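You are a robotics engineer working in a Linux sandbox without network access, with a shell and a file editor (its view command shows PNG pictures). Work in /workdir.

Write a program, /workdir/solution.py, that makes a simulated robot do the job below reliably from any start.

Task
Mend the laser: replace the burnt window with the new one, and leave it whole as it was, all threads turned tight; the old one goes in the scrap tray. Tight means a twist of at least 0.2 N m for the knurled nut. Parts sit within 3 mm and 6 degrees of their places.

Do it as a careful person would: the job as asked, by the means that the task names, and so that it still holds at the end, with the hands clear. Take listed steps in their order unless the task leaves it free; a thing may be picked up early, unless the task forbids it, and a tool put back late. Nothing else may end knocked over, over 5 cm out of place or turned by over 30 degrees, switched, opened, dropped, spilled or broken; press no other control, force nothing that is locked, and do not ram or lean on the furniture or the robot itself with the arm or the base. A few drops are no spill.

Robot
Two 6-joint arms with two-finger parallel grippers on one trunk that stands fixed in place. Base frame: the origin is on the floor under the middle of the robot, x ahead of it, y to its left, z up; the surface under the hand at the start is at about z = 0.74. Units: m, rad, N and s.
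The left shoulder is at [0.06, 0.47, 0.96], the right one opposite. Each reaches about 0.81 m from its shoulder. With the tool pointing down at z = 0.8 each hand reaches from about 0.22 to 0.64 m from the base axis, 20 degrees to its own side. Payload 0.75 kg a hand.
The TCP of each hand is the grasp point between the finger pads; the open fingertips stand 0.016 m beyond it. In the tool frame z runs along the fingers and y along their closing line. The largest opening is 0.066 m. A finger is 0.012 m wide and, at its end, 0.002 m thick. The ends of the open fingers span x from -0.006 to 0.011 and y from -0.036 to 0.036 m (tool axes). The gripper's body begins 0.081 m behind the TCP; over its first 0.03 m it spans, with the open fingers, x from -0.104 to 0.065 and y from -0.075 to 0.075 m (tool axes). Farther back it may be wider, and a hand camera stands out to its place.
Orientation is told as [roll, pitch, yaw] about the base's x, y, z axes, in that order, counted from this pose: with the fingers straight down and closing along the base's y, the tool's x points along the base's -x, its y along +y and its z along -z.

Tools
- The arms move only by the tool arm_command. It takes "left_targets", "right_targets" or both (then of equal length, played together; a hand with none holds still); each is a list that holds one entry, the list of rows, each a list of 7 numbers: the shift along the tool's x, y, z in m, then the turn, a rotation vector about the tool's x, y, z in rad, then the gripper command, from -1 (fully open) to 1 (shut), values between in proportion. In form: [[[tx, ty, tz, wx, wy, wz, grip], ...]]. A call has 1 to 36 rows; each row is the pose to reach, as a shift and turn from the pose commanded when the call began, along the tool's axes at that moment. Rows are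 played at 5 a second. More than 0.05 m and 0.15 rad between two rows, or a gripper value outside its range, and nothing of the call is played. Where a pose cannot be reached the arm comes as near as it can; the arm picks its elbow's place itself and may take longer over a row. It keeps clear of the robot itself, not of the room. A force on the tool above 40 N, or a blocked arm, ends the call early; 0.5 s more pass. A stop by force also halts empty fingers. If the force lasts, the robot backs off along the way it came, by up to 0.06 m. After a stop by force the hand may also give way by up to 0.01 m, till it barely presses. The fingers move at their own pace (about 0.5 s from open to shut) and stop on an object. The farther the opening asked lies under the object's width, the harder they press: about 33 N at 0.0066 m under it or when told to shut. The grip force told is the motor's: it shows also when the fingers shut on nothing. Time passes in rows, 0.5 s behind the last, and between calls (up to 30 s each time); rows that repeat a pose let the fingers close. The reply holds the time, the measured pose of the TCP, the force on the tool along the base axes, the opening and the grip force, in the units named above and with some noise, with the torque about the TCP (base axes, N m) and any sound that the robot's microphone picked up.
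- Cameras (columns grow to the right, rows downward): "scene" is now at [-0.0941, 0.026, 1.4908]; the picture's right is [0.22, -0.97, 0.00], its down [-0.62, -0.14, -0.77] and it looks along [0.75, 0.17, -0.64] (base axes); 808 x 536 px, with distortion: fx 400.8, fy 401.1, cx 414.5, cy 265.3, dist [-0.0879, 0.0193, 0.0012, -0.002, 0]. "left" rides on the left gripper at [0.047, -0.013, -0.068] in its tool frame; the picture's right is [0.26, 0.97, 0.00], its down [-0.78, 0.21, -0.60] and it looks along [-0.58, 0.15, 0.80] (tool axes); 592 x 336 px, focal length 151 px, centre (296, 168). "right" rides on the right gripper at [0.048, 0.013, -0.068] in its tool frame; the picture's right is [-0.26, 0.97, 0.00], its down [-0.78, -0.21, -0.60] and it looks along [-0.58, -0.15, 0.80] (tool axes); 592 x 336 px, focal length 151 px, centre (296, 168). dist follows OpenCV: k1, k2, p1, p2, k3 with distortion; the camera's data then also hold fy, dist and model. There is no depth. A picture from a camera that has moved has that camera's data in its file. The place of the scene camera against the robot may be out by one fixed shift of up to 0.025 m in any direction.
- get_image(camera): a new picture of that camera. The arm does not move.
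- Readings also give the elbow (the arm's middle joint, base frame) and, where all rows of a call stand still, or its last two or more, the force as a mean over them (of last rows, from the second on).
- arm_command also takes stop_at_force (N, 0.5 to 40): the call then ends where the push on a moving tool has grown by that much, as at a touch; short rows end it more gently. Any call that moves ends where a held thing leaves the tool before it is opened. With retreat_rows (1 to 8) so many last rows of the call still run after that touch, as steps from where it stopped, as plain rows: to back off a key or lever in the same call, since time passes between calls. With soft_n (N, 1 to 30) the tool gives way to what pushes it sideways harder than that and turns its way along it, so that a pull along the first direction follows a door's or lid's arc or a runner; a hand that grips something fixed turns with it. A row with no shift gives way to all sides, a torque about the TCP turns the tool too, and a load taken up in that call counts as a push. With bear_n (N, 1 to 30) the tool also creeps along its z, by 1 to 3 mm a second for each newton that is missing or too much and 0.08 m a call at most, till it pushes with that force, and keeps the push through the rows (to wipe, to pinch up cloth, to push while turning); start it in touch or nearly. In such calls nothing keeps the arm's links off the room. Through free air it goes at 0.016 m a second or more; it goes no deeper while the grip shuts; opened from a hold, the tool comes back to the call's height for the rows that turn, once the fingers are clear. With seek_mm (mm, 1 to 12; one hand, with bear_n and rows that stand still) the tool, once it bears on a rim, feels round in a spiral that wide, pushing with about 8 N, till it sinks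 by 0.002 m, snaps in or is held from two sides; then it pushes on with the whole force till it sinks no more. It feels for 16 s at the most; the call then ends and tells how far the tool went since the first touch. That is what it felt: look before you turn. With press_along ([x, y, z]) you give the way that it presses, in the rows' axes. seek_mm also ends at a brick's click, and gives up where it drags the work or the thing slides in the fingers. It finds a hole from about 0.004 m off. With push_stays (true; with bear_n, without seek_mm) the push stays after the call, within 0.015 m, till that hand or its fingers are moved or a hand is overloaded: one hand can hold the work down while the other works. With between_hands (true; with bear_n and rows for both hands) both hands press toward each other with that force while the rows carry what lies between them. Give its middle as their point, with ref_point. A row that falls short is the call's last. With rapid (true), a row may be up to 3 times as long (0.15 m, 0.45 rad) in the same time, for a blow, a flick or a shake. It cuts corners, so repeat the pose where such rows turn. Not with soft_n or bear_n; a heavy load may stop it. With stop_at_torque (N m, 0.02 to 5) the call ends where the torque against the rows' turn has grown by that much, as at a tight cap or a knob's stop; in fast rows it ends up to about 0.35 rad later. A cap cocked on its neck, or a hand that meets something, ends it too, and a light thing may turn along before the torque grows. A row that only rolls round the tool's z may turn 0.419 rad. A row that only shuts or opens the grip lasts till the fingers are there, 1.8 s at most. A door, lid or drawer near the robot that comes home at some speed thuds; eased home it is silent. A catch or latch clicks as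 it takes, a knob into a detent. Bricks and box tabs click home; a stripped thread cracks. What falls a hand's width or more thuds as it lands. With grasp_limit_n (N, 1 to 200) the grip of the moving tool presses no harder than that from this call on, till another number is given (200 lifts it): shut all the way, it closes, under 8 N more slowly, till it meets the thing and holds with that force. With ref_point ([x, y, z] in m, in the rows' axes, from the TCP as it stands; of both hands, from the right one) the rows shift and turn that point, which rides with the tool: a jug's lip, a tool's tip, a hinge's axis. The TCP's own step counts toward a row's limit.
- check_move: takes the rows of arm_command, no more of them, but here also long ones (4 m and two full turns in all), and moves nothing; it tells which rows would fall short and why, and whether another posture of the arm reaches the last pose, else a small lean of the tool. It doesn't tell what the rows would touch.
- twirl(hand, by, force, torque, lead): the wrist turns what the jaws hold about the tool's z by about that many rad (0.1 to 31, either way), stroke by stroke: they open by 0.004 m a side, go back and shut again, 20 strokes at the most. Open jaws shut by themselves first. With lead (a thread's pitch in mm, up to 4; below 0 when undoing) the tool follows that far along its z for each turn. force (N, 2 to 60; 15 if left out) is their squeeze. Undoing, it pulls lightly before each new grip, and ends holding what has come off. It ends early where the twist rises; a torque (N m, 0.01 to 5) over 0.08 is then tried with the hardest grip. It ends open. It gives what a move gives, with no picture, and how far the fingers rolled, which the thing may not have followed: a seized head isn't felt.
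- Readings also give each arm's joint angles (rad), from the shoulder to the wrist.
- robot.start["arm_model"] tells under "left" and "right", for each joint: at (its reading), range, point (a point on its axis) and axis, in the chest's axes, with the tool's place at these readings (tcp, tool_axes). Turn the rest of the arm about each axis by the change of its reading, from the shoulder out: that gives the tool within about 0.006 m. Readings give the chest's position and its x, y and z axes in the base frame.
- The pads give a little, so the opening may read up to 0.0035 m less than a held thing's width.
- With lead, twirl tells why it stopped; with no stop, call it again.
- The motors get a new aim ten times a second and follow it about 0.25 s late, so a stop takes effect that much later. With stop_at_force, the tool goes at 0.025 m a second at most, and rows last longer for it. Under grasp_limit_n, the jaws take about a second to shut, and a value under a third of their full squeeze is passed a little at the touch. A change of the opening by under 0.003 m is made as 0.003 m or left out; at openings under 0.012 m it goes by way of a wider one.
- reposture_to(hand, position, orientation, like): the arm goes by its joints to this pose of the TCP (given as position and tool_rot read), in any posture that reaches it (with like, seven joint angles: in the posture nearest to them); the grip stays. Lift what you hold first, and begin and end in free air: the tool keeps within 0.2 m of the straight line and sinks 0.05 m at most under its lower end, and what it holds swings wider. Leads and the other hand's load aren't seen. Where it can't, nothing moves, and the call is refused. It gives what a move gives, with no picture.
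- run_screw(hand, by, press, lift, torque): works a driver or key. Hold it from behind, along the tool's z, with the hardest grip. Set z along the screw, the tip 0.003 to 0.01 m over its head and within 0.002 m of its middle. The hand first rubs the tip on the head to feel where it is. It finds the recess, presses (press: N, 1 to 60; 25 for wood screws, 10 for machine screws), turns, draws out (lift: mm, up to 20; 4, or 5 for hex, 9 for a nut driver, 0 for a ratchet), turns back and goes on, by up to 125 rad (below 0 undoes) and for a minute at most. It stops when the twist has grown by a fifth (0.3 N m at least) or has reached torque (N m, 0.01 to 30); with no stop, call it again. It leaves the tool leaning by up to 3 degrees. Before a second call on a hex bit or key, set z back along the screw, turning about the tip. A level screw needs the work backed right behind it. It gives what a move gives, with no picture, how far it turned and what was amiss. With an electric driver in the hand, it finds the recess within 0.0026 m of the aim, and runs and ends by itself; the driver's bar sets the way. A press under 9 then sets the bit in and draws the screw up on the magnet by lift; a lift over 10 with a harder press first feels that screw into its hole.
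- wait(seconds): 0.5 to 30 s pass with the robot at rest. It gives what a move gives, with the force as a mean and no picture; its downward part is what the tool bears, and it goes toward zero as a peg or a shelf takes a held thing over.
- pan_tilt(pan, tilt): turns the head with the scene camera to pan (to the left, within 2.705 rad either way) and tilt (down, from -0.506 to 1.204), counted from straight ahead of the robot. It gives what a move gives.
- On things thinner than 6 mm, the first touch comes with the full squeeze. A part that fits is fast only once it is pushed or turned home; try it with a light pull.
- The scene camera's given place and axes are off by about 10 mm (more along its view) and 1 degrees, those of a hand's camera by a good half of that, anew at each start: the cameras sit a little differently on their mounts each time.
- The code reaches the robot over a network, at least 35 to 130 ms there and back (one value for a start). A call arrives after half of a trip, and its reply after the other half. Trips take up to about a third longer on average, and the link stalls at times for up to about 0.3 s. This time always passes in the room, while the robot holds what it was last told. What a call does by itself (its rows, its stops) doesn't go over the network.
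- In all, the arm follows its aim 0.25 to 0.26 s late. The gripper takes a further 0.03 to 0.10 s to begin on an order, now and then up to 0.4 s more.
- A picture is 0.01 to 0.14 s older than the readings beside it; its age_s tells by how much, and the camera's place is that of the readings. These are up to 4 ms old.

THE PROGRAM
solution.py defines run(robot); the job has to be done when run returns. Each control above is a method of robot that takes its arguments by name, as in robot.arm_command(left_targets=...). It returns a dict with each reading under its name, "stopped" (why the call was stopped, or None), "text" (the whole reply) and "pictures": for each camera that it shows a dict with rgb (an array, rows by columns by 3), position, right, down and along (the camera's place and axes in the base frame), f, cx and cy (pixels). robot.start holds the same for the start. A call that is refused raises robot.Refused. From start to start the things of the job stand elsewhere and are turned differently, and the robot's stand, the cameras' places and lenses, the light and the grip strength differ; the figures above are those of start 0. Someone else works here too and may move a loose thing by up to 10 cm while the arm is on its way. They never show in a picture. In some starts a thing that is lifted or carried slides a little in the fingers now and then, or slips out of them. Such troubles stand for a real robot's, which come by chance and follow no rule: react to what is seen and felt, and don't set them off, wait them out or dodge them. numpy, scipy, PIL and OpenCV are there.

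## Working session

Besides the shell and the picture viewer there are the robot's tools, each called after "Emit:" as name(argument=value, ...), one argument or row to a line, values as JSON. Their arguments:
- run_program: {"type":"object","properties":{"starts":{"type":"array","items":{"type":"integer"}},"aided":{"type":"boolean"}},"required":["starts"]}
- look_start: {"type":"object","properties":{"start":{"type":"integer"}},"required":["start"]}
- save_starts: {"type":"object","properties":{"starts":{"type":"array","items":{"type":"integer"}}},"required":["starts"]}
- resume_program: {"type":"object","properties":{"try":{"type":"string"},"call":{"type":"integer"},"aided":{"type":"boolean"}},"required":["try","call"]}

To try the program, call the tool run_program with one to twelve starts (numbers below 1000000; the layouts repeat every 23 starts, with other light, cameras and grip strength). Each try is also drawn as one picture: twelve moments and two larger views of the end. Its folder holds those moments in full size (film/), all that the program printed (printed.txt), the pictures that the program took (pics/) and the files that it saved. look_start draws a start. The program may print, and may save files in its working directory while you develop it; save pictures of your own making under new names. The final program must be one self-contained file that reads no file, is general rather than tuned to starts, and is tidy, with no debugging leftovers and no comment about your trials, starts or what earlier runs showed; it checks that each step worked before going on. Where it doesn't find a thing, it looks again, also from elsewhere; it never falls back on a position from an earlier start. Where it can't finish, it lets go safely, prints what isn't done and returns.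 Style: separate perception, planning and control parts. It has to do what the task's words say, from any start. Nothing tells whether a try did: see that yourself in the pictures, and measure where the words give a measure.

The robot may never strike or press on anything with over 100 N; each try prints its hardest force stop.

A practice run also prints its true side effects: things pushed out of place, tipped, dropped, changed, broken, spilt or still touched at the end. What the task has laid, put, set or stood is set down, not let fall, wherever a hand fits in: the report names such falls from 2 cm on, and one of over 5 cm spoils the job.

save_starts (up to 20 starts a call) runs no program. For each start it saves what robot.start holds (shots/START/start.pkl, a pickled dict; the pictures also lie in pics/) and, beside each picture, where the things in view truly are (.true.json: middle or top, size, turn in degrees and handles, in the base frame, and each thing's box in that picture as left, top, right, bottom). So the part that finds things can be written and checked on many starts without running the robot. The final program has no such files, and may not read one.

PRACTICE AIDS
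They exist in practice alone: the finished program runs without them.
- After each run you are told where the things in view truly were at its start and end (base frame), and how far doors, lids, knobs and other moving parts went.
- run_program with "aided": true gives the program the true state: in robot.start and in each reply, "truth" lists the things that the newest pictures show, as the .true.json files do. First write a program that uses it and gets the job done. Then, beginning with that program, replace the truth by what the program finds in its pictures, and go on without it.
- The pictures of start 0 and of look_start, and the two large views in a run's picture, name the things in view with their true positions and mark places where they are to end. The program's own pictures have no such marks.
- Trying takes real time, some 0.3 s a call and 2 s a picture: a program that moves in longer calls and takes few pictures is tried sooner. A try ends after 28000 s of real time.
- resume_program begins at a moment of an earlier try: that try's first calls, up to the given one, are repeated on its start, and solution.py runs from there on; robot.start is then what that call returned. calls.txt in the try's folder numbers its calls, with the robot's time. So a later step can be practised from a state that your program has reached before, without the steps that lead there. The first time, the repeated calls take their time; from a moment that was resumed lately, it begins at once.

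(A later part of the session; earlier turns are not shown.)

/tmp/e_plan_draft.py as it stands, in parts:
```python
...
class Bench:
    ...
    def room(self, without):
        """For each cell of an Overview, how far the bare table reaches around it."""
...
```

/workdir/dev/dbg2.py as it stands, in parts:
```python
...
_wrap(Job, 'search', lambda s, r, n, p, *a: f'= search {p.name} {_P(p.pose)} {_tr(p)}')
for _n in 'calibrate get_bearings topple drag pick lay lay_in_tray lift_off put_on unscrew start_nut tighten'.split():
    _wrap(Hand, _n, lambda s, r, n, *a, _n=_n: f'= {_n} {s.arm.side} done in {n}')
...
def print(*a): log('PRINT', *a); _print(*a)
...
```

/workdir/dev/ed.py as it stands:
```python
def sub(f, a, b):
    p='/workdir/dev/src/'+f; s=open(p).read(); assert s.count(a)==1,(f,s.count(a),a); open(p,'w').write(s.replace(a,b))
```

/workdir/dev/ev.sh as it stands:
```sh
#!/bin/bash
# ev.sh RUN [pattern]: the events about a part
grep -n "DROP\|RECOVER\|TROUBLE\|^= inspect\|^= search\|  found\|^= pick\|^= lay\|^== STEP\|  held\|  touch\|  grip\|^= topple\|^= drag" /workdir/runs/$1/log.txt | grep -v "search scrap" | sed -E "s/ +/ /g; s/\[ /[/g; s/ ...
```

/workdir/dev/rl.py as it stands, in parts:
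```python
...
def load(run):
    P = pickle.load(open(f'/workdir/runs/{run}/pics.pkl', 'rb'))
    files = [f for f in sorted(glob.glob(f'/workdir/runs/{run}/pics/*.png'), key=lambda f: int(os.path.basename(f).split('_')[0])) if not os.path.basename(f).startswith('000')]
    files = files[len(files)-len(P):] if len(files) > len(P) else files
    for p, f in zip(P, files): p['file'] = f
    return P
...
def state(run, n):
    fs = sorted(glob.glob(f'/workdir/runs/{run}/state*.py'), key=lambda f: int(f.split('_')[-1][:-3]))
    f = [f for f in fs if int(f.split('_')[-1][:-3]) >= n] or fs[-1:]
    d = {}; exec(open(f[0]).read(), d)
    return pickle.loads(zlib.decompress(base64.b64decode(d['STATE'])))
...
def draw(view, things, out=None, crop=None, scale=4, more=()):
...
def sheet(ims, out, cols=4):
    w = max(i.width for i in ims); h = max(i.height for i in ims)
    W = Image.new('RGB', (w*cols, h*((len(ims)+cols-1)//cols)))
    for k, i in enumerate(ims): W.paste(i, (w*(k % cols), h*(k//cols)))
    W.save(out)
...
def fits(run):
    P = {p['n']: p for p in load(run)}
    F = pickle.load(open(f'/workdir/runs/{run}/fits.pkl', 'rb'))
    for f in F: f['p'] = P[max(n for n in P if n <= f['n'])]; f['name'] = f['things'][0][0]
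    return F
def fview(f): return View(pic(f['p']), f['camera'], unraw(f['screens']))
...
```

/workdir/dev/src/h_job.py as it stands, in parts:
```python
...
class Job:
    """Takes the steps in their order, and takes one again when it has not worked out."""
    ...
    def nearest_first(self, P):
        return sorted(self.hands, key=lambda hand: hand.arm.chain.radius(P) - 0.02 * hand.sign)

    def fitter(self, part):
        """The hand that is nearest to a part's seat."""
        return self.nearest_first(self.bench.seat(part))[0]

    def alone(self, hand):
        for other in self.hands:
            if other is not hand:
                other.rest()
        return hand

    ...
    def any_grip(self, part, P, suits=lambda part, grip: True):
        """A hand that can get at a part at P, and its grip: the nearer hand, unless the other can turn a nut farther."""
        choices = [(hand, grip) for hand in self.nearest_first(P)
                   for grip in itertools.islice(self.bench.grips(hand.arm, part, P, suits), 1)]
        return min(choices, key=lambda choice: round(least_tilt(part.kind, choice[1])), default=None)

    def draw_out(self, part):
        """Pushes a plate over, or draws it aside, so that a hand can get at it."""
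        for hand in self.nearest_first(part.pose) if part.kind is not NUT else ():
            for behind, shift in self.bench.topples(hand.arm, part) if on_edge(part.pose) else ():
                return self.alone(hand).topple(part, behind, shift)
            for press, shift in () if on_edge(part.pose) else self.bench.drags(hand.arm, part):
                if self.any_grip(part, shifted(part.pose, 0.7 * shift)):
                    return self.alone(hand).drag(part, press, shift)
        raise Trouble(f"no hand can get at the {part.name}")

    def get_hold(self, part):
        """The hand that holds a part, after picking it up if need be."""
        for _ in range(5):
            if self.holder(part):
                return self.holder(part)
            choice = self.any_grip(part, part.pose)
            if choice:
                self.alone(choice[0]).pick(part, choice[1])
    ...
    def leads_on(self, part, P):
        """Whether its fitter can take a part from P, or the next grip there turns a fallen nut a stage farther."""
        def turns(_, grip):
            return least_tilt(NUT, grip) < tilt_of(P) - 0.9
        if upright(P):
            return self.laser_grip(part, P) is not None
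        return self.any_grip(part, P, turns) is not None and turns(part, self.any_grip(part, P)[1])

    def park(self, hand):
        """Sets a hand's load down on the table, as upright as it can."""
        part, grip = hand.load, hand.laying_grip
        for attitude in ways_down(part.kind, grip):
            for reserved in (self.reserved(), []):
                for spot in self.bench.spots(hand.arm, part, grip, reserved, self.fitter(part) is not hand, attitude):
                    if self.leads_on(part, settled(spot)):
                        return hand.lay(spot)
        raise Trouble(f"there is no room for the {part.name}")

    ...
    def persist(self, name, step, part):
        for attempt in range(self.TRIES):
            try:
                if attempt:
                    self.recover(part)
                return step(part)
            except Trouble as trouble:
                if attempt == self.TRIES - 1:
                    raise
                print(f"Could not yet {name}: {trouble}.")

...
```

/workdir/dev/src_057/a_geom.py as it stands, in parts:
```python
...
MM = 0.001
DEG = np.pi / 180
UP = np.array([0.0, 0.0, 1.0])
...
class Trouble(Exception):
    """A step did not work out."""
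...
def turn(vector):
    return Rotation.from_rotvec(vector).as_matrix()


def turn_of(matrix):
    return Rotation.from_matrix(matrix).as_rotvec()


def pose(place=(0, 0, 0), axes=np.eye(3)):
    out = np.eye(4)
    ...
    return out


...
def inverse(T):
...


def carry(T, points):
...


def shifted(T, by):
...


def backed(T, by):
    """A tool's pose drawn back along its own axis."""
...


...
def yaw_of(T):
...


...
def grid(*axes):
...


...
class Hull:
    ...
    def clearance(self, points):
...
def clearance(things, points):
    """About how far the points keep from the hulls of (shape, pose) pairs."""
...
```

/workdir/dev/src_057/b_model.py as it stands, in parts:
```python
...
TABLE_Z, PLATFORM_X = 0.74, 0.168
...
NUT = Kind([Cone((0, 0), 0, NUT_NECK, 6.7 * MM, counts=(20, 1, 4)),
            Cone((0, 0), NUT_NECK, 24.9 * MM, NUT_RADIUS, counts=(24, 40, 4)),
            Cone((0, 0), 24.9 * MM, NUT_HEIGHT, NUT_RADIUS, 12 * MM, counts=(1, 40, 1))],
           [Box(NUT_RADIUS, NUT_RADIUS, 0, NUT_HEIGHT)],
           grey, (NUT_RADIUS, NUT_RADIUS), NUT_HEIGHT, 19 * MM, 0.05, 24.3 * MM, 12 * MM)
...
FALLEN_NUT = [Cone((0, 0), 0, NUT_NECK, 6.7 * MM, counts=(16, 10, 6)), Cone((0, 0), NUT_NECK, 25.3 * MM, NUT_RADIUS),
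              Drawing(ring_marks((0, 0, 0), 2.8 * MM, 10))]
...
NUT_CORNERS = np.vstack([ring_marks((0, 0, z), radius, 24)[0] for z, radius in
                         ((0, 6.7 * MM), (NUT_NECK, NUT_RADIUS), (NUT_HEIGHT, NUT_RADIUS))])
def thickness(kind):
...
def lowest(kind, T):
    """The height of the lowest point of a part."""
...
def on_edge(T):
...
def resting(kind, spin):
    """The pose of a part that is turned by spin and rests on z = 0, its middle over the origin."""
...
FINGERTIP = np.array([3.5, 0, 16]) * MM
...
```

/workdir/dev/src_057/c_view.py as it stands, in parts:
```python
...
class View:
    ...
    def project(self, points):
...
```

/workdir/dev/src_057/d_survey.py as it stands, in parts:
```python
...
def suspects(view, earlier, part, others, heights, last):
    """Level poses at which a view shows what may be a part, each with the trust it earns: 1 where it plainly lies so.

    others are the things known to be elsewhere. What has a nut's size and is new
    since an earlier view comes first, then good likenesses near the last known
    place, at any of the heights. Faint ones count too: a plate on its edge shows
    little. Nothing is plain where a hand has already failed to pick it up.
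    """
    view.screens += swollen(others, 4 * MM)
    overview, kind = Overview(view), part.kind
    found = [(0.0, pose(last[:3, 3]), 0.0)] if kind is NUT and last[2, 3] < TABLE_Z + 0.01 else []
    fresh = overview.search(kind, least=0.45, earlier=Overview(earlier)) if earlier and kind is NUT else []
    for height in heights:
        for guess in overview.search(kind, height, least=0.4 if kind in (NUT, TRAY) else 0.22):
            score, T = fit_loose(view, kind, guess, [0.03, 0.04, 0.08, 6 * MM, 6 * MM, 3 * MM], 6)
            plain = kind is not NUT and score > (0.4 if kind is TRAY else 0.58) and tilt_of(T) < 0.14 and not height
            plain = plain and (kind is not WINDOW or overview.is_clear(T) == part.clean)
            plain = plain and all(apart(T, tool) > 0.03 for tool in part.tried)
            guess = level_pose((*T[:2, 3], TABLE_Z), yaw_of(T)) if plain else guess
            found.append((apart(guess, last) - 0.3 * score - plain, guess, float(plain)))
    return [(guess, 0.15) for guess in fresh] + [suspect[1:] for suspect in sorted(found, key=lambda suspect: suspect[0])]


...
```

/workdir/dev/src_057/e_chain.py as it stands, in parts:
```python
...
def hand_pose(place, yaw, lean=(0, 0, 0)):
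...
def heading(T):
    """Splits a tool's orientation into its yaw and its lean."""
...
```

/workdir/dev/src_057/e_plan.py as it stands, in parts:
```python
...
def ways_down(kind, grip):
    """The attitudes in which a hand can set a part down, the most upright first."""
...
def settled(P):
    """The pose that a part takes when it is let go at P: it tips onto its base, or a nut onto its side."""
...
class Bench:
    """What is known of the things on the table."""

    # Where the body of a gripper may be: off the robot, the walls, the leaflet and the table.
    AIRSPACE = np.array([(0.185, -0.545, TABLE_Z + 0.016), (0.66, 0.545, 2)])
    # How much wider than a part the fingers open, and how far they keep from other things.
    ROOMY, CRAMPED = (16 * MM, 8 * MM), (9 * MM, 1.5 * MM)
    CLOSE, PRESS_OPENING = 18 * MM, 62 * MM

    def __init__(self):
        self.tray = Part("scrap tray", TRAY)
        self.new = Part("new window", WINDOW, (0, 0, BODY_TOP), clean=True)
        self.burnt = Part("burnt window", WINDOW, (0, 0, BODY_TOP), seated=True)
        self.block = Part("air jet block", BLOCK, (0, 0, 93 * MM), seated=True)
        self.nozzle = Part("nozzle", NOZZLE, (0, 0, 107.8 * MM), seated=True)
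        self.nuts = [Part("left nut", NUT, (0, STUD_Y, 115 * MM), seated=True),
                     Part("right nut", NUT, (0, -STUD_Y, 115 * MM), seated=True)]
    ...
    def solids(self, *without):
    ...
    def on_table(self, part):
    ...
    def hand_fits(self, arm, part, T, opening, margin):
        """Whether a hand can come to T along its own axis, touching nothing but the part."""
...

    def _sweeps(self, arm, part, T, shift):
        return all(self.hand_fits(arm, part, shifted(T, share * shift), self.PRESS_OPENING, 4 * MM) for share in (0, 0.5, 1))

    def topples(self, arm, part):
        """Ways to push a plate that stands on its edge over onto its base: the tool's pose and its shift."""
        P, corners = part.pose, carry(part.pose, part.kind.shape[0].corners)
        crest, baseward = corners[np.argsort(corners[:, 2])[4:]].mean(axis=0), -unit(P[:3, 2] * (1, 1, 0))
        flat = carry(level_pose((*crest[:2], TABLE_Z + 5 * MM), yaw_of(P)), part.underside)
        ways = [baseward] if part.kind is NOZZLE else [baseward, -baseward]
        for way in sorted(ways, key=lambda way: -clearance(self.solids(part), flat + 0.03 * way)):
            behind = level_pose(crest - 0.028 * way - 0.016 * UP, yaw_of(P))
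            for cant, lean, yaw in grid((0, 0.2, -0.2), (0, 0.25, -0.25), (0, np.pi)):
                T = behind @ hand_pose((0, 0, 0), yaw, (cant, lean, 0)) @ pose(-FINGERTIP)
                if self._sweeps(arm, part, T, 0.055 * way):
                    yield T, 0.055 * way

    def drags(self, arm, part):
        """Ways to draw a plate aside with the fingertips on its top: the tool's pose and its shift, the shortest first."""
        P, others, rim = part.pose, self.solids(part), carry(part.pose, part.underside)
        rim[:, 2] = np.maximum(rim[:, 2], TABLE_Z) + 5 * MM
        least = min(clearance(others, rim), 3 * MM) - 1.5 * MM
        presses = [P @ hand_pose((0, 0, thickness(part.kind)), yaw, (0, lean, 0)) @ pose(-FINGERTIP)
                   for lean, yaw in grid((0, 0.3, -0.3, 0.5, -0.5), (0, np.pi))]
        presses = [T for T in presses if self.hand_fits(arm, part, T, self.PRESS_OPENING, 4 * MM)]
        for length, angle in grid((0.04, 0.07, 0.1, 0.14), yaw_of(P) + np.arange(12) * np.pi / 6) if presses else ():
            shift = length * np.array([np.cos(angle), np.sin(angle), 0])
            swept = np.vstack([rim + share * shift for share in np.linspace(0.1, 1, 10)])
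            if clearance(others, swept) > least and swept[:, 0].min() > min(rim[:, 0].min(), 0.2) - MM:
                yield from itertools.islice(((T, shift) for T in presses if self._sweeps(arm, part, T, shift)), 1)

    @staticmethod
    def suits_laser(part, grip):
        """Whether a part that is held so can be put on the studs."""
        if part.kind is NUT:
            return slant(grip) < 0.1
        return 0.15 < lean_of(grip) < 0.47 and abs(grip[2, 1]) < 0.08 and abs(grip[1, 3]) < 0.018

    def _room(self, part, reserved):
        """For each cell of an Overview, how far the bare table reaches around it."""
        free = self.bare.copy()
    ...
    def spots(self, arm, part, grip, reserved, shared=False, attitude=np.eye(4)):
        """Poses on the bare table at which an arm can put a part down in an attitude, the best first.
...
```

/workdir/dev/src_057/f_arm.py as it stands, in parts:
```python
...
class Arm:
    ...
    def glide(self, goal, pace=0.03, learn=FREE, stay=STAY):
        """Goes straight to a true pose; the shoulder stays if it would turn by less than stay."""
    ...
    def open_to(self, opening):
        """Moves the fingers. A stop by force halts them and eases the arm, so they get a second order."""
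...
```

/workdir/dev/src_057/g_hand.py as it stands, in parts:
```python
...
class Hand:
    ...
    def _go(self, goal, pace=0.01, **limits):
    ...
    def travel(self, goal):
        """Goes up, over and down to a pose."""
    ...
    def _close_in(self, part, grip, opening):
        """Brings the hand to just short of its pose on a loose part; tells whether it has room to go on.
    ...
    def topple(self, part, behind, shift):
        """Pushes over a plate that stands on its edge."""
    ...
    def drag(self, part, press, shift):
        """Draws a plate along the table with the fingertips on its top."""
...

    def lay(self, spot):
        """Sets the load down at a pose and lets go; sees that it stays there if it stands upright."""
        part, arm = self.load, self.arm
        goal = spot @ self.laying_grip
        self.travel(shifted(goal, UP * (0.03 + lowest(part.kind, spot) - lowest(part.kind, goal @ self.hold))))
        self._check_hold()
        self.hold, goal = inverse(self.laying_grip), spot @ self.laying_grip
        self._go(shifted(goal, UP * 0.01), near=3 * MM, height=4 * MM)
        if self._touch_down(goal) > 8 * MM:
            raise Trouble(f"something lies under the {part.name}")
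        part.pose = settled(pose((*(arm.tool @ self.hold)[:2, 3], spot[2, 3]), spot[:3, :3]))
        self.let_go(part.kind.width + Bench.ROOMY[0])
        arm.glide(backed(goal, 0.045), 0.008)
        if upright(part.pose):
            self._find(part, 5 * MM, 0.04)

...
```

View /workdir/runs/058_start381/film.png

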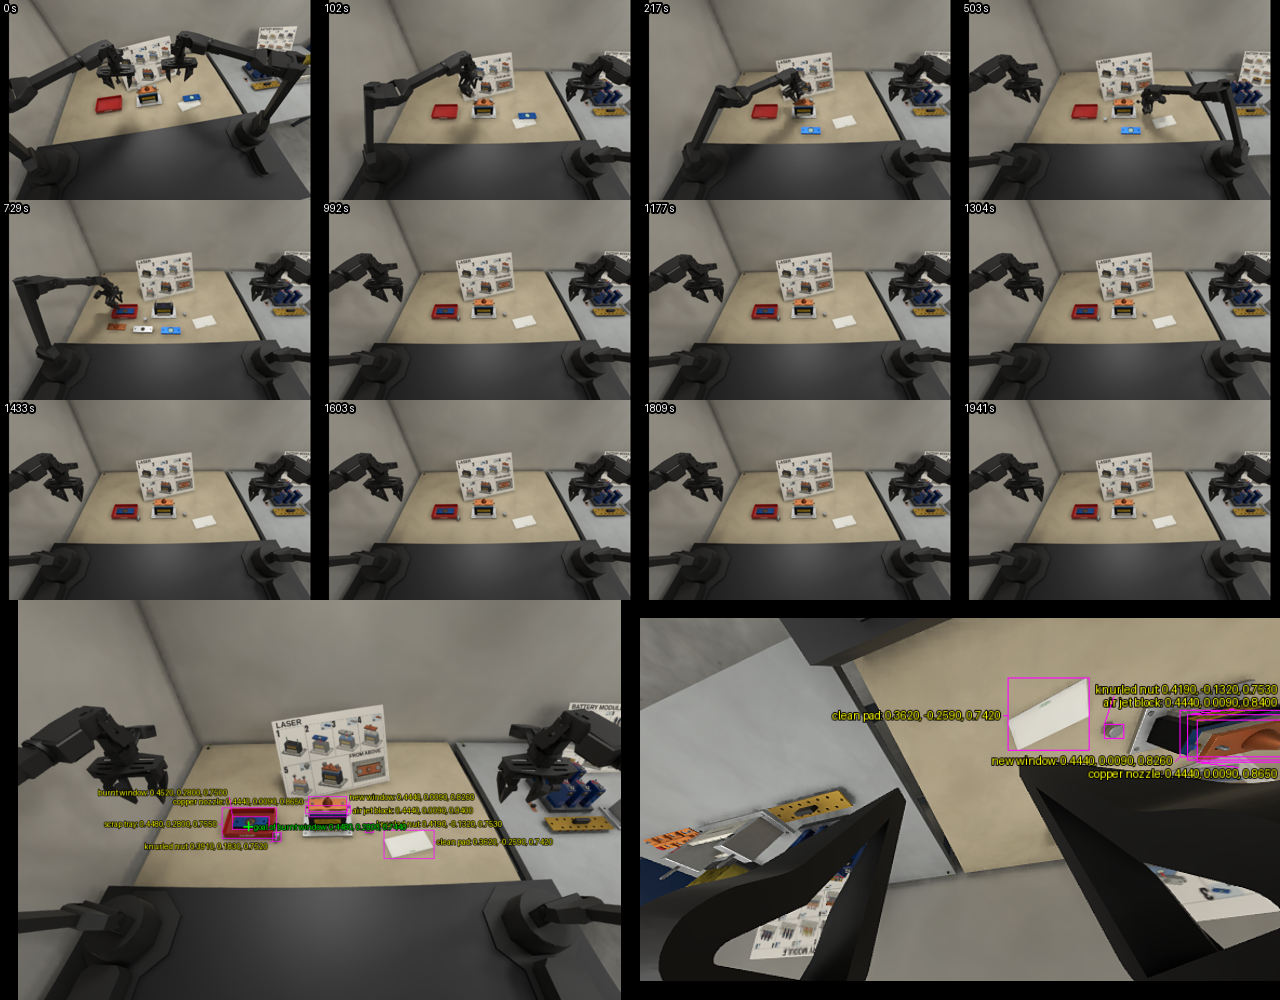

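```bash
cd /workdir; cat dev/rl.py; sed -n 1305,1325p runs/058_start381/log.txt | cut -c1-200; for r in 042 044 045 052 055 056 058; do cat runs/${r}_start*/printed.txt 2>/dev/null; done | grep -i "could not" | sed -E 's/Could not yet //' | sort | uniq -c | sort -rn
```

```text
"""offline replay helpers: exec with the current model"""
import glob, pickle, zlib, base64, json, os
from PIL import Image, ImageDraw
src = ''.join(open(f).read() for f in sorted(glob.glob('/workdir/dev/src/*.py')))
exec(src)
np.set_printoptions(precision=2, suppress=True, linewidth=200)
def load(run):
    P = pickle.load(open(f'/workdir/runs/{run}/pics.pkl', 'rb'))
    files = [f for f in sorted(glob.glob(f'/workdir/runs/{run}/pics/*.png'), key=lambda f: int(os.path.basename(f).split('_')[0])) if not os.path.basename(f).startswith('000')]
    files = files[len(files)-len(P):] if len(files) > len(P) else files
    for p, f in zip(P, files): p['file'] = f
    return P
def pic(p):
    return dict(p['pic'], rgb=np.array(Image.open(p['file']).convert('RGB')))
def state(run, n):
    fs = sorted(glob.glob(f'/workdir/runs/{run}/state*.py'), key=lambda f: int(f.split('_')[-1][:-3]))
    f = [f for f in fs if int(f.split('_')[-1][:-3]) >= n] or fs[-1:]
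    d = {}; exec(open(f[0]).read(), d)
    return pickle.loads(zlib.decompress(base64.b64decode(d['STATE'])))
def reading(p):
    s = p['cam']
    return pose(p['read'][s+'_position'], Rotation.from_euler('xyz', p['read'][s+'_tool_rot']).as_matrix() @ TOOL_DOWN)
def draw(view, things, out=None, crop=None, scale=4, more=()):
    im = Image.fromarray(view.rgb); im = im.resize((im.width*scale, im.height*scale), Image.BICUBIC); d = ImageDraw.Draw(im)
    for th, col in [(things, (0, 255, 0))] + [(m, (255, 0, 0)) for m in more]:
        for x, y in (view.project(view.marks(th)[0]) + 0.5) * scale: d.ellipse((x-1, y-1, x+1, y+1), fill=col)
    if crop == 'auto':
        at = view.project(view.marks(things)[0]); c = (at.min(0)+at.max(0))/2; h = max((at.max(0)-at.min(0)).max()/2+12, 40)
        crop = (*(c-h), *(c+h)); im = im.crop([int(v*scale) for v in crop]).resize((400, 400), Image.BICUBIC)
    elif crop: im = im.crop([v*scale for v in crop])
    if out: im.save(out)
    return im
def sheet(ims, out, cols=4):
    w = max(i.width for i in ims); h = max(i.height for i in ims)
    W = Image.new('RGB', (w*cols, h*((len(ims)+cols-1)//cols)))
    for k, i in enumerate(ims): W.paste(i, (w*(k % cols), h*(k//cols)))
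    W.save(out)
def unraw(things):
    out = []
    for sh, T in things:
        if isinstance(sh, str): sh = getattr(globals()[sh], 'shape', globals()[sh])
        else:
            hs = []
            for c, pl in sh:
                h = Hull.__new__(Hull); h.corners, h.planes = c, pl; hs.append(h)
            sh = hs
        out.append((sh, T))
    return out
def fits(run):
    P = {p['n']: p for p in load(run)}
    F = pickle.load(open(f'/workdir/runs/{run}/fits.pkl', 'rb'))
    for f in F: f['p'] = P[max(n for n in P if n <= f['n'])]; f['name'] = f['things'][0][0]
    return F
def fview(f): return View(pic(f['p']), f['camera'], unraw(f['screens']))
def fthings(f, motion=None): return [(s, (f['motion'] if motion is None else motion) @ T) for s, T in unraw(f['things'])]
def refit(f): return Fit(fview(f), unraw(f['things']), f['pivot'], f['doubt'], f['tries'])
def show(fs, out='/tmp/a.png', cols=4):
    ims = []
    for f in fs:
        im = draw(fview(f), fthings(f), crop='auto'); ImageDraw.Draw(im).text((3, 3), f"{f['n']} {f['name']} {f['score']:.2f}", fill=(255, 255, 0)); ims.append(im)
    sheet(ims, out, cols)
   fit 0.69 67 [-0.1  0.1  1.3] [-0.   0.  -0.4]
   fit 0.59 69 [ 0.1  0.1 -0.9] [0.5 2.7 0.1]
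   fit 0.50 63 [ 0.1  0.3 -0.7] [ 1.   3.7 -0.1]
   fit 0.68 68 [ 0.2  0.2 -2.8] [-0.  -0.1 -0.5]
   fit 0.46 54 [-0.1 -0.1  0. ] [-0.7 -0.4  0.1]
   fit 0.43 50 [ 0.1 -0.1 -0. ] [1.9 4.  0.1]
   fit 0.61 53 [0.  0.1 0. ] [-0.1  0.2 -0.4]
   fit 0.42 65 [ 0.  -0.2  1.2] [ 0.6  3.  -0.3]
   fit 0.45 95 [-0.  -0.3 -0.2] [ 4.7 -1.1 -0. ]
   fit 0.52 74 [ 0.  -0.1  0.1] [0.4 0.  0.3]
= inspect [390. 186. 740.] [0. 0. 0.] -> 0.64 [378.4 188.2 744.3] [52.9 47.  73.8] []
= search left nut [378.4 188.2 744.3] [52.9 47.  73.8] []
#609 t1162 arm l 10r [  0.8   0.7 -27.5] g-1.00  p[389.1 186.4 880.8] r[  2.5  -2.7 158.3] F[-6.5  4.7 -4.8] T[-30. -23.  -3.] w66.0 gf0.1  
#610 t1165 arm l 11r [ -3.    3.2 -62.6] g-1.00  p[389.6 187.  942.8] r[  2.4  -2.6 158.7] F[-3.6  4.  -4.3] T[-14.  -7.   1.] w66.0 gf0.1  
#611 t1171 arm l 28r [-160.2 -152.9  -99. ] g-1.00  p[ 303.9  387.7 1044.4] r[ -2.8   1.1 -22.5] F[10.7 -4.1  4.5] T[ -2. -14.  -2.] w66.0 gf0.1  
#612 t1174 arm l 8r [ 22.7  23.7 -10.8] g-1.00  p[ 289.   418.5 1057.3] r[-2.1  2.4  5.9] F[ 5.1 -1.7  5.2] T[-1. -2.  0.] w66.0 gf0.0  
#613 image scene
PRINT Could not yet screw the left nut tight: no hand can get at the left nut.
#614 t1175 arm l 1r [0. 0. 0.] g-1.00  p[ 288.7  418.5 1057. ] r[-2.1  2.4  5.9] F[ 3.8 -2.1  4.2] T[ 5. -8. -3.] w66.0 gf0.1  
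-- RECOVER state03_614
#615 t1176 arm l 2r [0. 0. 0.] g-1.00  p[ 288.6  418.6 1056.8] r[-2.   2.5  5.9] F[ 3.  -1.3  4. ] T[-1. -4. -5.] w66.0 gf0.0  
      6 put on the nozzle: the nozzle is not where it was.
      6 put on the air jet block: the air jet block does not go down to its seat.
      5 take off the nozzle: it slipped out of the fingers.
      4 take off the nozzle: no hand can get at the nozzle.
      4 take off the air jet block: the air jet block is not where it was.
      4 screw the left nut tight: the left nut is not where it was.
      4 put on the nozzle: no hand can get at the nozzle.
      4 put on the new window: the new window is not where it was.
      4 put on the air jet block: there is no room for the air jet block.
      3 take off the air jet block: no hand can get at the air jet block.
      3 take off the air jet block: it slipped out of the fingers.
      3 screw the left nut tight: it slipped out of the fingers.
      3 put the burnt window into the scrap tray: the scrap tray is not where it was.
      3 put on the nozzle: it slipped out of the fingers.
      3 put on the air jet block: the air jet block is not where it was.
      2 take off the nozzle: the fingers catch the air jet block as well.
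      2 screw the right nut tight: the right nut is not where it was.
      2 screw the left nut tight: no hand can get at the left nut.
      2 put on the new window: the new window does not sit right.
      2 put on the new window: it slipped out of the fingers.
      2 put on the air jet block: only one of its holes takes a stud.
      2 put on the air jet block: it does not show between the fingers.
      1 take off the nozzle: the left arm did not get through.
      1 take off the left nut: the left nut is not where it was.
      1 take off the air jet block: the right arm did not get through.
      1 take off the air jet block: the air jet block is not on the laser.
      1 screw the right nut tight: the right arm did not get through.
      1 screw the right nut tight: the fingers do not get a hold of the right nut.
      1 screw the right nut tight: it slipped out of the fingers.
      1 screw the left nut tight: the right arm did not get through.
      1 put on the nozzle: the left arm did not get through.
      1 put on the air jet block: the left arm did not get through.
      1 put on the air jet block: the air jet block sticks on the studs.
      1 put on the air jet block: it slipped out of the fingers.
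      1 lay the new window ready: it slipped out of the fingers.
```

```bash
cd /workdir; cat > /tmp/a.py <<'E'
exec(open('/workdir/dev/rl.py').read())
run='058_start381'
P=load(run)
ims=[]
for p in P:
    if 560<p['n']<613:
        print(p['n'],p['cam'])
F=[f for f in fits(run) if 595<f['n']<610]
ns=sorted({f['n'] for f in F}); print(ns)
T=pose(np.array([378.4,188.2,744.3])*MM, turn(np.array([52.9,47,73.8])*DEG))
print(T)
for n in ns:
    f=[f for f in F if f['n']==n][0]; v=fview(f)
    c=v.project(carry(T,UP*NUT.level)[None])[0]
    ims.append(draw(v,[(FALLEN_NUT,T)],crop=(int(c[0]-50),int(c[1]-50),int(c[0]+50),int(c[1]+50))))
    ims.append(draw(v,[(FALLEN_NUT,shifted(T,UP*1))],crop=(int(c[0]-50),int(c[1]-50),int(c[0]+50),int(c[1]+50))) if 0 else Image.fromarray(v.rgb).crop((int(c[0]-50),int(c[1]-50),int(c[0]+50),int(c[1]+50))).resize((400,400),Image.BICUBIC))
sheet(ims,'/tmp/a.png',4)
E
python3 /tmp/a.py
```

```text
564 left
577 left
583 left
589 left
595 left
601 left
608 left
[601, 608]
[[ 0.11 -0.42  0.9   0.38]
 [ 0.99  0.04 -0.1   0.19]
 [ 0.    0.91  0.42  0.74]
 [ 0.    0.    0.    1.  ]]
```

View /tmp/a.png

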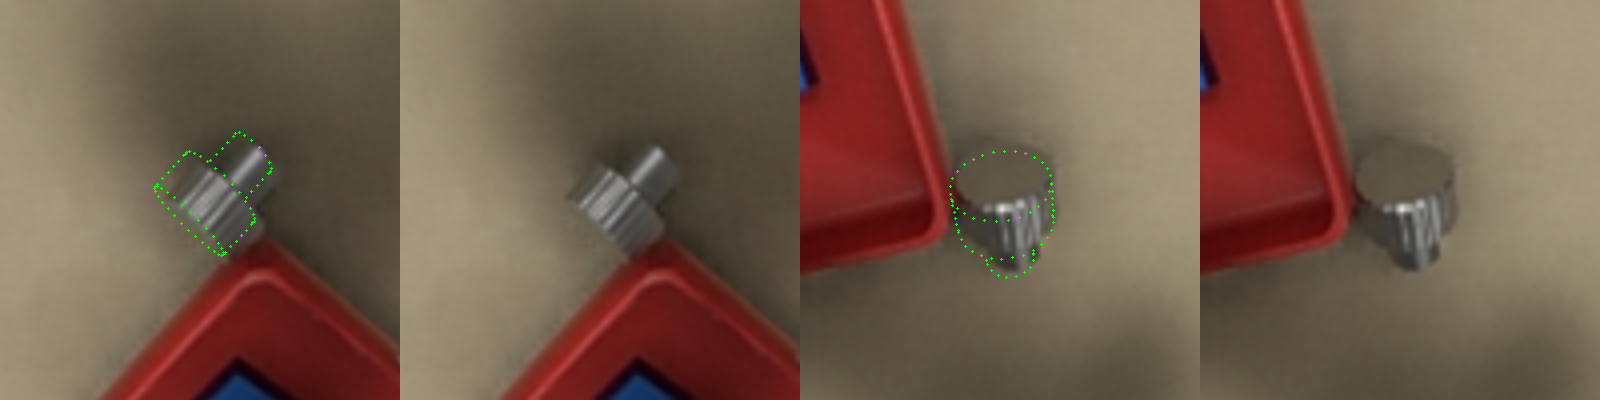

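```bash
cd /workdir; cat dev/ed.py; cat > /tmp/e.py <<'E'
exec(open('/workdir/dev/ed.py').read())
sub('e_plan.py', '''    CLOSE, PRESS_OPENING = 18 * MM, 62 * MM
''', '''    CLOSE, PRESS_OPENING, PINCH_OPENING = 18 * MM, 62 * MM, 39 * MM
''')
sub('e_plan.py', '''    def _sweeps(self, arm, part, T, shift):
        return all(self.hand_fits(arm, part, shifted(T, share * shift), self.PRESS_OPENING, 4 * MM) for share in (0, 0.5, 1))
''', '''    def _sweeps(self, arm, part, T, shift):
        opening, margin = (self.PINCH_OPENING, 2 * MM) if part.kind is NUT else (self.PRESS_OPENING, 4 * MM)
        stages = np.linspace(0, 1, 1 + int(np.linalg.norm(shift) / 0.019))
        return all(self.hand_fits(arm, part, shifted(T, share * shift), opening, margin) for share in stages)

    def _touches(self, arm, part):
        """The tool's poses from which it can draw a part along: the fingertips on top of a plate, or anyhow round a nut."""
        P, yaws = part.pose, (0, np.pi)
        if part.kind is NUT:
            P, yaws = pose((*carry(P, UP * 16 * MM)[:2], lowest(NUT, P) + 5 * MM)), np.arange(18) * np.pi / 9
        else:
            P = P @ pose(UP * thickness(part.kind))
        poses = [P @ hand_pose((0, 0, 0), yaw) @ pose(axes=turn((0, lean, 0))) @ pose(-FINGERTIP)
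                 for lean, yaw in grid((0, 0.3, -0.3, 0.5, -0.5), yaws)]
        return [T for T in poses if self._sweeps(arm, part, T, 0 * UP)]
''')
sub('e_plan.py', '''        """Ways to draw a plate aside with the fingertips on its top: the tool's pose and its shift, the shortest first."""
        P, others, rim = part.pose, self.solids(part), carry(part.pose, part.underside)
        rim[:, 2] = np.maximum(rim[:, 2], TABLE_Z) + 5 * MM
        least = min(clearance(others, rim), 3 * MM) - 1.5 * MM
        presses = [P @ hand_pose((0, 0, thickness(part.kind)), yaw, (0, lean, 0)) @ pose(-FINGERTIP)
                   for lean, yaw in grid((0, 0.3, -0.3, 0.5, -0.5), (0, np.pi))]
        presses = [T for T in presses if self.hand_fits(arm, part, T, self.PRESS_OPENING, 4 * MM)]
        for length, angle in grid((0.04, 0.07, 0.1, 0.14), yaw_of(P) + np.arange(12) * np.pi / 6) if presses else ():
''', '''        """Ways to draw a part aside along the table: the tool's pose and its shift, the shortest first."""
        others, touches = self.solids(part), self._touches(arm, part)
        rim = carry(part.pose, NUT_CORNERS if part.kind is NUT else part.underside)
        rim[:, 2] = np.maximum(rim[:, 2], TABLE_Z) + 5 * MM
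        least = min(clearance(others, rim), 3 * MM) - 1.5 * MM
        for length, angle in grid((0.04, 0.07, 0.1, 0.14), yaw_of(part.pose) + np.arange(12) * np.pi / 6) if touches else ():
''')
sub('e_plan.py', "for T in presses if self._sweeps", "for T in touches if self._sweeps")
sub('g_hand.py', '''    def lay(self, spot):
''', '''    def shunt(self, nut, pinch, shift):
        """Pinches a nut as it lies, and slides it along the table."""
        arm, grip = self.arm, inverse(nut.pose) @ pinch
        if self._close_in(nut, grip, Bench.PINCH_OPENING):
            self._go(nut.pose @ grip, 0.005, height=2 * MM)
            arm.open_to(0)
            nut.pose = shifted(nut.pose, shift)
            self._go(shifted(nut.pose @ grip, UP * 2 * MM), 0.005, near=4 * MM, height=3 * MM)
            arm.open_to(Bench.PINCH_OPENING)
            arm.glide(backed(nut.pose @ grip, 0.04), 0.008)

    def lay(self, spot):
''')
sub('h_job.py', '''        """Pushes a plate over, or draws it aside, so that a hand can get at it."""
        for hand in self.nearest_first(part.pose) if part.kind is not NUT else ():
            for behind, shift in self.bench.topples(hand.arm, part) if on_edge(part.pose) else ():
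                return self.alone(hand).topple(part, behind, shift)
            for press, shift in () if on_edge(part.pose) else self.bench.drags(hand.arm, part):
                if self.any_grip(part, shifted(part.pose, 0.7 * shift)):
                    return self.alone(hand).drag(part, press, shift)
''', '''        """Pushes a plate over, or draws a part aside, so that a hand can get at it."""
        standing = part.kind is not NUT and on_edge(part.pose)
        for hand in self.nearest_first(part.pose) if self.bench.on_table(part) else ():
            for behind, shift in self.bench.topples(hand.arm, part) if standing else ():
                return self.alone(hand).topple(part, behind, shift)
            for touch, shift in () if standing else self.bench.drags(hand.arm, part):
                if self.any_grip(part, shifted(part.pose, 0.7 * shift)):
                    self.alone(hand)
                    return (hand.shunt if part.kind is NUT else hand.drag)(part, touch, shift)
''')
sub('d_survey.py', "return [(guess, 0.15) for guess in fresh]", "return [(guess, 0.1) for guess in fresh]")
E
python3 /tmp/e.py; sed -i 's/topple drag pick/topple drag shunt pick/' dev/dbg2.py; cat > /tmp/a.py <<'E'
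exec(open('/workdir/dev/rl.py').read())
import time
s=state('058_start381',614)
class R: pass
r=R(); r.start=pickle.load(open(glob.glob('/workdir/shots/*/start.pkl')[0],'rb'))
job=Job(r); b=job.bench
b.laser=s['laser']; b.bare=np.unpackbits(s['bare'])[:190*420].reshape(190,420).astype(bool)
for p,v in zip(b.parts,s['parts']): p.pose,p.seated,p.half_turns=v
for h,(m,d) in zip(job.hands,s['hands']): h.eye.mount=m; h.arm.__dict__.update(d)
nut=b.nuts[0]; print(nut.pose, job.any_grip(nut,nut.pose))
t=time.time()
for T,sh in itertools.islice(b.drags(job.hands[0].arm,nut),6):
    print(T[:3,3], np.degrees(heading(T)[0]), heading(T)[1], sh, job.any_grip(nut,shifted(nut.pose,.7*sh)) is not None, time.time()-t)
E
python3 /tmp/a.py
```

```text
def sub(f, a, b):
    p='/workdir/dev/src/'+f; s=open(p).read(); assert s.count(a)==1,(f,s.count(a),a); open(p,'w').write(s.replace(a,b))
[[ 0.11 -0.42  0.9   0.38]
 [ 0.99  0.04 -0.1   0.19]
 [ 0.    0.91  0.42  0.74]
 [ 0.    0.    0.    1.  ]] None
[0.39 0.19 0.76] 59.99999999999999 [ 0. -0.  0.] [-0.04  0.    0.  ] True 0.5308444499969482
[0.39 0.19 0.76] 59.99999999999999 [ 0. -0.  0.] [-0.04 -0.02  0.  ] True 0.7023577690124512
[0.39 0.19 0.76] 59.99999999999999 [ 0. -0.  0.] [-0.02 -0.03  0.  ] True 0.8124535083770752
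[0.39 0.19 0.76] 80.0 [ 0. -0.  0.] [-0.   -0.04  0.  ] True 0.9380338191986084
[0.39 0.19 0.76] 59.99999999999999 [ 0. -0.  0.] [ 0.02 -0.04  0.  ] True 1.1936860084533691
[0.39 0.19 0.76] 80.0 [ 0. -0.  0.] [ 0.03 -0.02  0.  ] True 1.4107627868652344
```

```bash
cd /workdir; cp dev/src_057/e_plan.py dev/src_057/g_hand.py dev/src_057/h_job.py dev/src/; cat > /tmp/e.py <<'E'
exec(open('/workdir/dev/ed.py').read())
sub('e_plan.py', '''    CLOSE, PRESS_OPENING = 18 * MM, 62 * MM
''', '''    CLOSE, PRESS_OPENING, PINCH_OPENING = 18 * MM, 62 * MM, 39 * MM
''')
sub('e_plan.py', '''    @staticmethod
    def suits_laser(''', '''    def pinches(self, arm, nut):
        """Grips that take a nut anyhow, for where the fingers cannot take it squarely; those with the most room first."""
        middle = pose((*carry(nut.pose, UP * 16 * MM)[:2], lowest(NUT, nut.pose) + 5 * MM))
        for margin, lean, yaw in grid((6 * MM, 1.5 * MM), (0, 0.3, -0.3, 0.55, -0.55), np.arange(18) * np.pi / 9):
            T = middle @ hand_pose((0, 0, 0), yaw) @ pose(axes=turn((0, lean, 0))) @ pose(-FINGERTIP)
            if self.hand_fits(arm, nut, T, self.PINCH_OPENING, margin):
                yield inverse(nut.pose) @ T

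    @staticmethod
    def suits_laser(''')
sub('g_hand.py', '''    def lay(self, spot):
''', '''    def shunt(self, nut, grip, spot):
        """Pinches a nut as it lies, and moves it to a spot where there is more room."""
        arm, goal = self.arm, spot @ grip
        if not self._close_in(nut, grip, Bench.PINCH_OPENING):
            return
        self._go(nut.pose @ grip, 0.005, height=2 * MM)
        arm.open_to(0)
        if arm.opening < NUT.width / 3:
            raise Trouble(f"the fingers miss the {nut.name}")
        self.travel(shifted(goal, UP * 0.02))
        self._go(shifted(goal, UP * 2 * MM), 0.005, near=4 * MM, height=2 * MM)
        nut.pose = spot
        arm.open_to(Bench.PINCH_OPENING)
        arm.glide(backed(goal, 0.04), 0.008)

    def lay(self, spot):
''')
sub('h_job.py', '''    def draw_out(self, part):
        """Pushes a plate over, or draws it aside, so that a hand can get at it."""
        for hand in self.nearest_first(part.pose) if part.kind is not NUT else ():
            for behind, shift in self.bench.topples(hand.arm, part) if on_edge(part.pose) else ():
                return self.alone(hand).topple(part, behind, shift)
            for press, shift in () if on_edge(part.pose) else self.bench.drags(hand.arm, part):
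                if self.any_grip(part, shifted(part.pose, 0.7 * shift)):
                    return self.alone(hand).drag(part, press, shift)
''', '''    def draw_out(self, part):
        """Moves a nut, pushes a plate over or draws it aside, so that a hand can get at it."""
        bench = self.bench
        for hand in self.nearest_first(part.pose):
            if part.kind is NUT:
                attitude = resting(NUT, turn_of(part.pose[:3, :3]))
                for grip in itertools.islice(bench.pinches(hand.arm, part), 1):
                    for spot in self.parking(hand, part, grip, attitude):
                        return self.alone(hand).shunt(part, grip, spot)
            elif on_edge(part.pose):
                for behind, shift in bench.topples(hand.arm, part):
                    return self.alone(hand).topple(part, behind, shift)
            else:
                for press, shift in bench.drags(hand.arm, part):
                    if self.any_grip(part, shifted(part.pose, 0.7 * shift)):
                        return self.alone(hand).drag(part, press, shift)
''')
sub('h_job.py', '''    def park(self, hand):
        """Sets a hand's load down on the table, as upright as it can."""
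        part, grip = hand.load, hand.laying_grip
        for attitude in ways_down(part.kind, grip):
            for reserved in (self.reserved(), []):
                for spot in self.bench.spots(hand.arm, part, grip, reserved, self.fitter(part) is not hand, attitude):
                    if self.leads_on(part, settled(spot)):
                        return hand.lay(spot)
''', '''    def parking(self, hand, part, grip, attitude):
        """Spots where a hand can put a part down in an attitude, and from which the job can go on."""
        for reserved in (self.reserved(), []):
            for spot in self.bench.spots(hand.arm, part, grip, reserved, self.fitter(part) is not hand, attitude):
                if self.leads_on(part, settled(spot)):
                    yield spot

    def park(self, hand):
        """Sets a hand's load down on the table, as upright as it can."""
        part, grip = hand.load, hand.laying_grip
        for attitude in ways_down(part.kind, grip):
            for spot in self.parking(hand, part, grip, attitude):
                return hand.lay(spot)
''')
E
python3 /tmp/e.py; cat >> /tmp/a.py <<'E'
E
python3 - <<'E'
s=open('/tmp/a.py').read().split('t=time.time()')[0]
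s+='''t=time.time()
h=job.hands[0]
for g in itertools.islice(b.pinches(h.arm,nut),3):
    T=nut.pose@g; print(T[:3,3], np.degrees(heading(T)[0]), heading(T)[1], time.time()-t)
    A=resting(NUT, turn_of(nut.pose[:3,:3]))
    sp=next(job.parking(h,nut,g,A)); print(sp[:3,3], (sp@g)[:3,3], np.degrees(heading(sp@g)[0]), time.time()-t)
'''
open('/tmp/a.py','w').write(s)
E
python3 /tmp/a.py; ls runs/058_start381/state*; dev/mk.sh dev/dbg.py runs/058_start381/state03_540.py dev/dbg2.py; cat dev/dbg3.py dev/dbg4.py
```

```text
[[ 0.11 -0.42  0.9   0.38]
 [ 0.99  0.04 -0.1   0.19]
 [ 0.    0.91  0.42  0.74]
 [ 0.    0.    0.    1.  ]] None
[0.39 0.19 0.76] 59.99999999999999 [ 0.  0. -0.] 0.020147323608398438
[0.38 0.42 0.75] [0.4  0.43 0.76] 90.0 0.27568697929382324
[0.39 0.18 0.76] -120.00000000000001 [ 0.  0. -0.] 0.30885934829711914
[0.49 0.17 0.75] [0.47 0.16 0.76] 89.99999999999999 1.055816650390625
[0.39 0.18 0.76] -100.0 [ 0.  0. -0.] 1.0614128112792969
[0.42 0.42 0.75] [0.4  0.42 0.76] 89.99999999999999 1.917884111404419
runs/058_start381/state03_516.py
runs/058_start381/state03_540.py
runs/058_start381/state03_614.py
runs/058_start381/state03_651.py
runs/058_start381/state03_702.py
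runs/058_start381/state03_770.py
runs/058_start381/state03_820.py
runs/058_start381/state03_870.py
runs/058_start381/state04_476.py
runs/058_start381/state05_430.py
runs/058_start381/state06_389.py
runs/058_start381/state07_352.py
runs/058_start381/state08_316.py
runs/058_start381/state09_273.py
runs/058_start381/state10_166.py
runs/058_start381/state11_76.py
runs/058_start381/state12_49.py
# practice only: lets go of the load now and then, to exercise the recovery
DROP = dict(rng=np.random.default_rng(), left=3, rate=0.005, kinds=None)
_plain_play = Arm._play
def _dropping(self, orders, grips, **o):
    hand = next(h for h in JOB[0].hands if h.arm is self); rng = DROP['rng']
    if hand.load and DROP['left'] and min(grips) > 0.9 and len(orders) > 5 and not o and (not DROP['kinds'] or hand.load.name.split()[-1] in DROP['kinds']) \
            and rng.random() < DROP['rate'] * len(orders) and (orders[0] - orders[-1])[:ROLL].any():
        k = int(rng.integers(0, len(orders) - 3))
        P = self.as_true(self.chain.tool(orders[k] - self.sag)[0]) @ hand.hold
        if P[2, 3] > TABLE_Z + 0.03:
            DROP['left'] -= 1
            log(f'-- DROP {hand.load.name} at {P[:3,3]*1000}')
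            with suppress(Trouble): _plain_play(self, orders[:k + 3], [1.0] * k + [grip_for(hand.load.kind.width + 0.004)] * 3)
            self.order = self.order; self.aim = self.angles
            with suppress(Trouble): _plain_play(self, [self.order] * 2, [1.0] * 2)
            if self.opening < 0.005: raise Slipped('dropped for practice')
            raise Blocked('dropped for practice, caught')
    return _plain_play(self, orders, grips, **o)
Arm._play = _dropping
DROP.update(kinds=['nut'], left=2, rate=0.012)
```

Emit:
resume_program(
  try="058_start381",
  call=540,
)

```text
start 381: the program ran to its end; ended at 1824 s after 420 calls; force stops 0; side effects: none; picture: runs/059_start381/film.png
truly, at the start (base frame, m): new window middle [0.403, -0.287, 0.75], turned 90.0 degrees; air jet block middle [0.443, 0.01, 0.84], turned -90.0 degrees; copper nozzle middle [0.443, 0.01, 0.865], turned -90.0 degrees; knurled nut middle [0.443, 0.058, 0.868], turned -90.0 degrees; knurled nut middle [0.443, -0.038, 0.868], turned -90.0 degrees; burnt window middle [0.443, 0.01, 0.826], turned -90.0 degrees; scrap tray top [0.448, 0.28, 0.744], turned -90.0 degrees; clean pad middle [0.362, -0.259, 0.742], turned -77.0 degrees; scrap tray middle [0.448, 0.28, 0.755], turned -90.0 degrees; leaflet middle [0.697, -0.018, 0.873], turned -74.0 degrees
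truly, at the end (base frame, m): new window middle [0.444, 0.009, 0.826], turned 90.0 degrees; air jet block middle [0.444, 0.009, 0.84], turned -90.0 degrees; copper nozzle middle [0.444, 0.009, 0.865], turned -90.0 degrees; knurled nut middle [0.443, 0.058, 0.868], turned -33.0 degrees; knurled nut middle [0.443, -0.038, 0.868], turned -13.0 degrees; burnt window middle [0.452, 0.282, 0.75], turned -91.0 degrees; scrap tray top [0.448, 0.281, 0.744], turned -91.0 degrees; clean pad middle [0.362, -0.259, 0.742], turned -77.0 degrees; scrap tray middle [0.448, 0.281, 0.755], turned -91.0 degrees
Could not yet screw the left nut tight: resumed.
Could not yet screw the left nut tight: the left nut is not where it was.
The laser is mended, and the burnt window lies in the scrap tray.
```

```bash
cd /workdir; W=170 dev/ev.sh 059_start381 | head -70; grep -n "shunt" runs/059_start381/log.txt
```

```text
3:== STEP screw the left nut tight t=980 real=566
6:-- RECOVER state03_3
195:= inspect [468. 93. 740.] [0. 0. 0.] -> 0.45 [472.3 74.8 761.2] [1. -126.6 -127. ] []
297:= inspect [216. 210. 740.] [0. 0. 0.] -> 0.00 None []
471:= inspect [390. 186. 740.] [0. 0. 0.] -> 0.62 [378.5 187.8 744.7] [52. 48.1 75.7] []
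472:= search left nut [378.5 187.8 744.7] [52. 48.1 75.7] []
482:= search burnt window [454.5 288.3 740. ] [0. 0. 1.2] []
488: found [378.7 188.6 744.8] [52.4 47.6 74.7] []
495: found [379.4 188.4 745.4] [52.5 47.9 74.8] []
680:= inspect [396. 429. 740.] [0. 0. 0.] -> 0.67 [390.9 419.1 750.7] [56.5 86.5 86.2] []
681:= search left nut [390.9 419.1 750.7] [56.5 86.5 86.2] []
689: found [391.6 421. 750.8] [57.6 85. 84.9] []
696: found [391. 419.8 751. ] [57.8 84.8 84.7] []
703: grip 24.0 [-0.3 0.6 0. ] 5
707: held [390.8 419.7 771.2] [58.1 84.9 84.4] in [17.2 -0.1 17.9] []
708:= pick left done in 15
715: held [460.9 425.5 772.4] [-0.3 10.7 179.5] in [17.3 -0.1 17.7] []
722: touch -5.8 4
727:!! TROUBLE in _find: the left nut is not where it was
730:-- RECOVER state03_139
832:= inspect [462. 426. 740.] [0. 0. 0.] -> 0.80 [467. 419.9 738.6] [0.1 -0.3 0. ] []
833:= search left nut [467. 419.9 738.6] [0.1 -0.3 0. ] []
842:= search burnt window [454. 289.6 740. ] [0. 0. 0.4] []
848: found [467.2 419.2 738.3] [0.1 -0.3 0. ] []
853: found [467.2 420.7 737.8] [0.1 -0.4 0. ] []
861: grip 24.0 [0.2 -0.6 -0.3] 6
865: held [464.9 424.4 754.3] [0.3 0.9 0.2] in [-1.1 0. 28.9] []
866:= pick left done in 14
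879: held [445.7 63.4 896.4] [-0.4 -0.4 -46.5] in [-1.7 0.1 29.7] []
888: held [444.6 64.5 877.7] [-0.4 0.1 -46.4] in [-1.6 0.1 29.6] []
900: held [444. 64.3 870.4] [-0.8 0.3 -46.4] in [-1.5 0.1 29.7] []
908: touch 8.7 1
911: held [446. 61.2 869.8] [-1.5 -0.7 -46.8] in [-1.4 0. 29.6] []
929: touch 0.4 2
932: held [443.6 63.7 861.8] [-1.4 -0.1 -46.5] in [-1. 0.1 29.2] []
1025:== STEP screw the right nut tight t=1574 real=962
1039: found [421.4 -126.4 739.1] [0. -0.1 180. ] []
1044: found [421.4 -127.1 738.6] [0. -0.1 180. ] []
1048: grip 24.0 [-0.2 0.5 0.2] 2
1052: held [420.7 -129.4 753.7] [0.8 0.6 179.8] in [-1. -0.1 26.6] []
1053:= pick right done in 10
1065: held [445.9 -31.6 900.5] [5.3 0.1 48.7] in [-0.5 -0. 26.1] []
1074: held [446.6 -32.1 877.2] [4.3 1.3 49. ] in [-0.4 0. 26.1] []
1082: held [445.2 -32.3 872.2] [4. 1.9 48.3] in [-0.5 0.1 26.2] []
1090: touch 5.7 1
1093: held [447.4 -31.2 866.7] [4. 1.1 48.7] in [-0.3 0.1 26.2] []
1109: touch 1.3 2
1112: held [445.1 -32.3 862.6] [3.9 1.6 48.6] in [-0. 0.1 25.9] []
1210:== STEP leave the burnt window in the scrap tray t=1792 real=1154
1228:= search burnt window [453.9 289.6 740. ] [0. 0. 0.4] []
507:= shunt left done in 15
```

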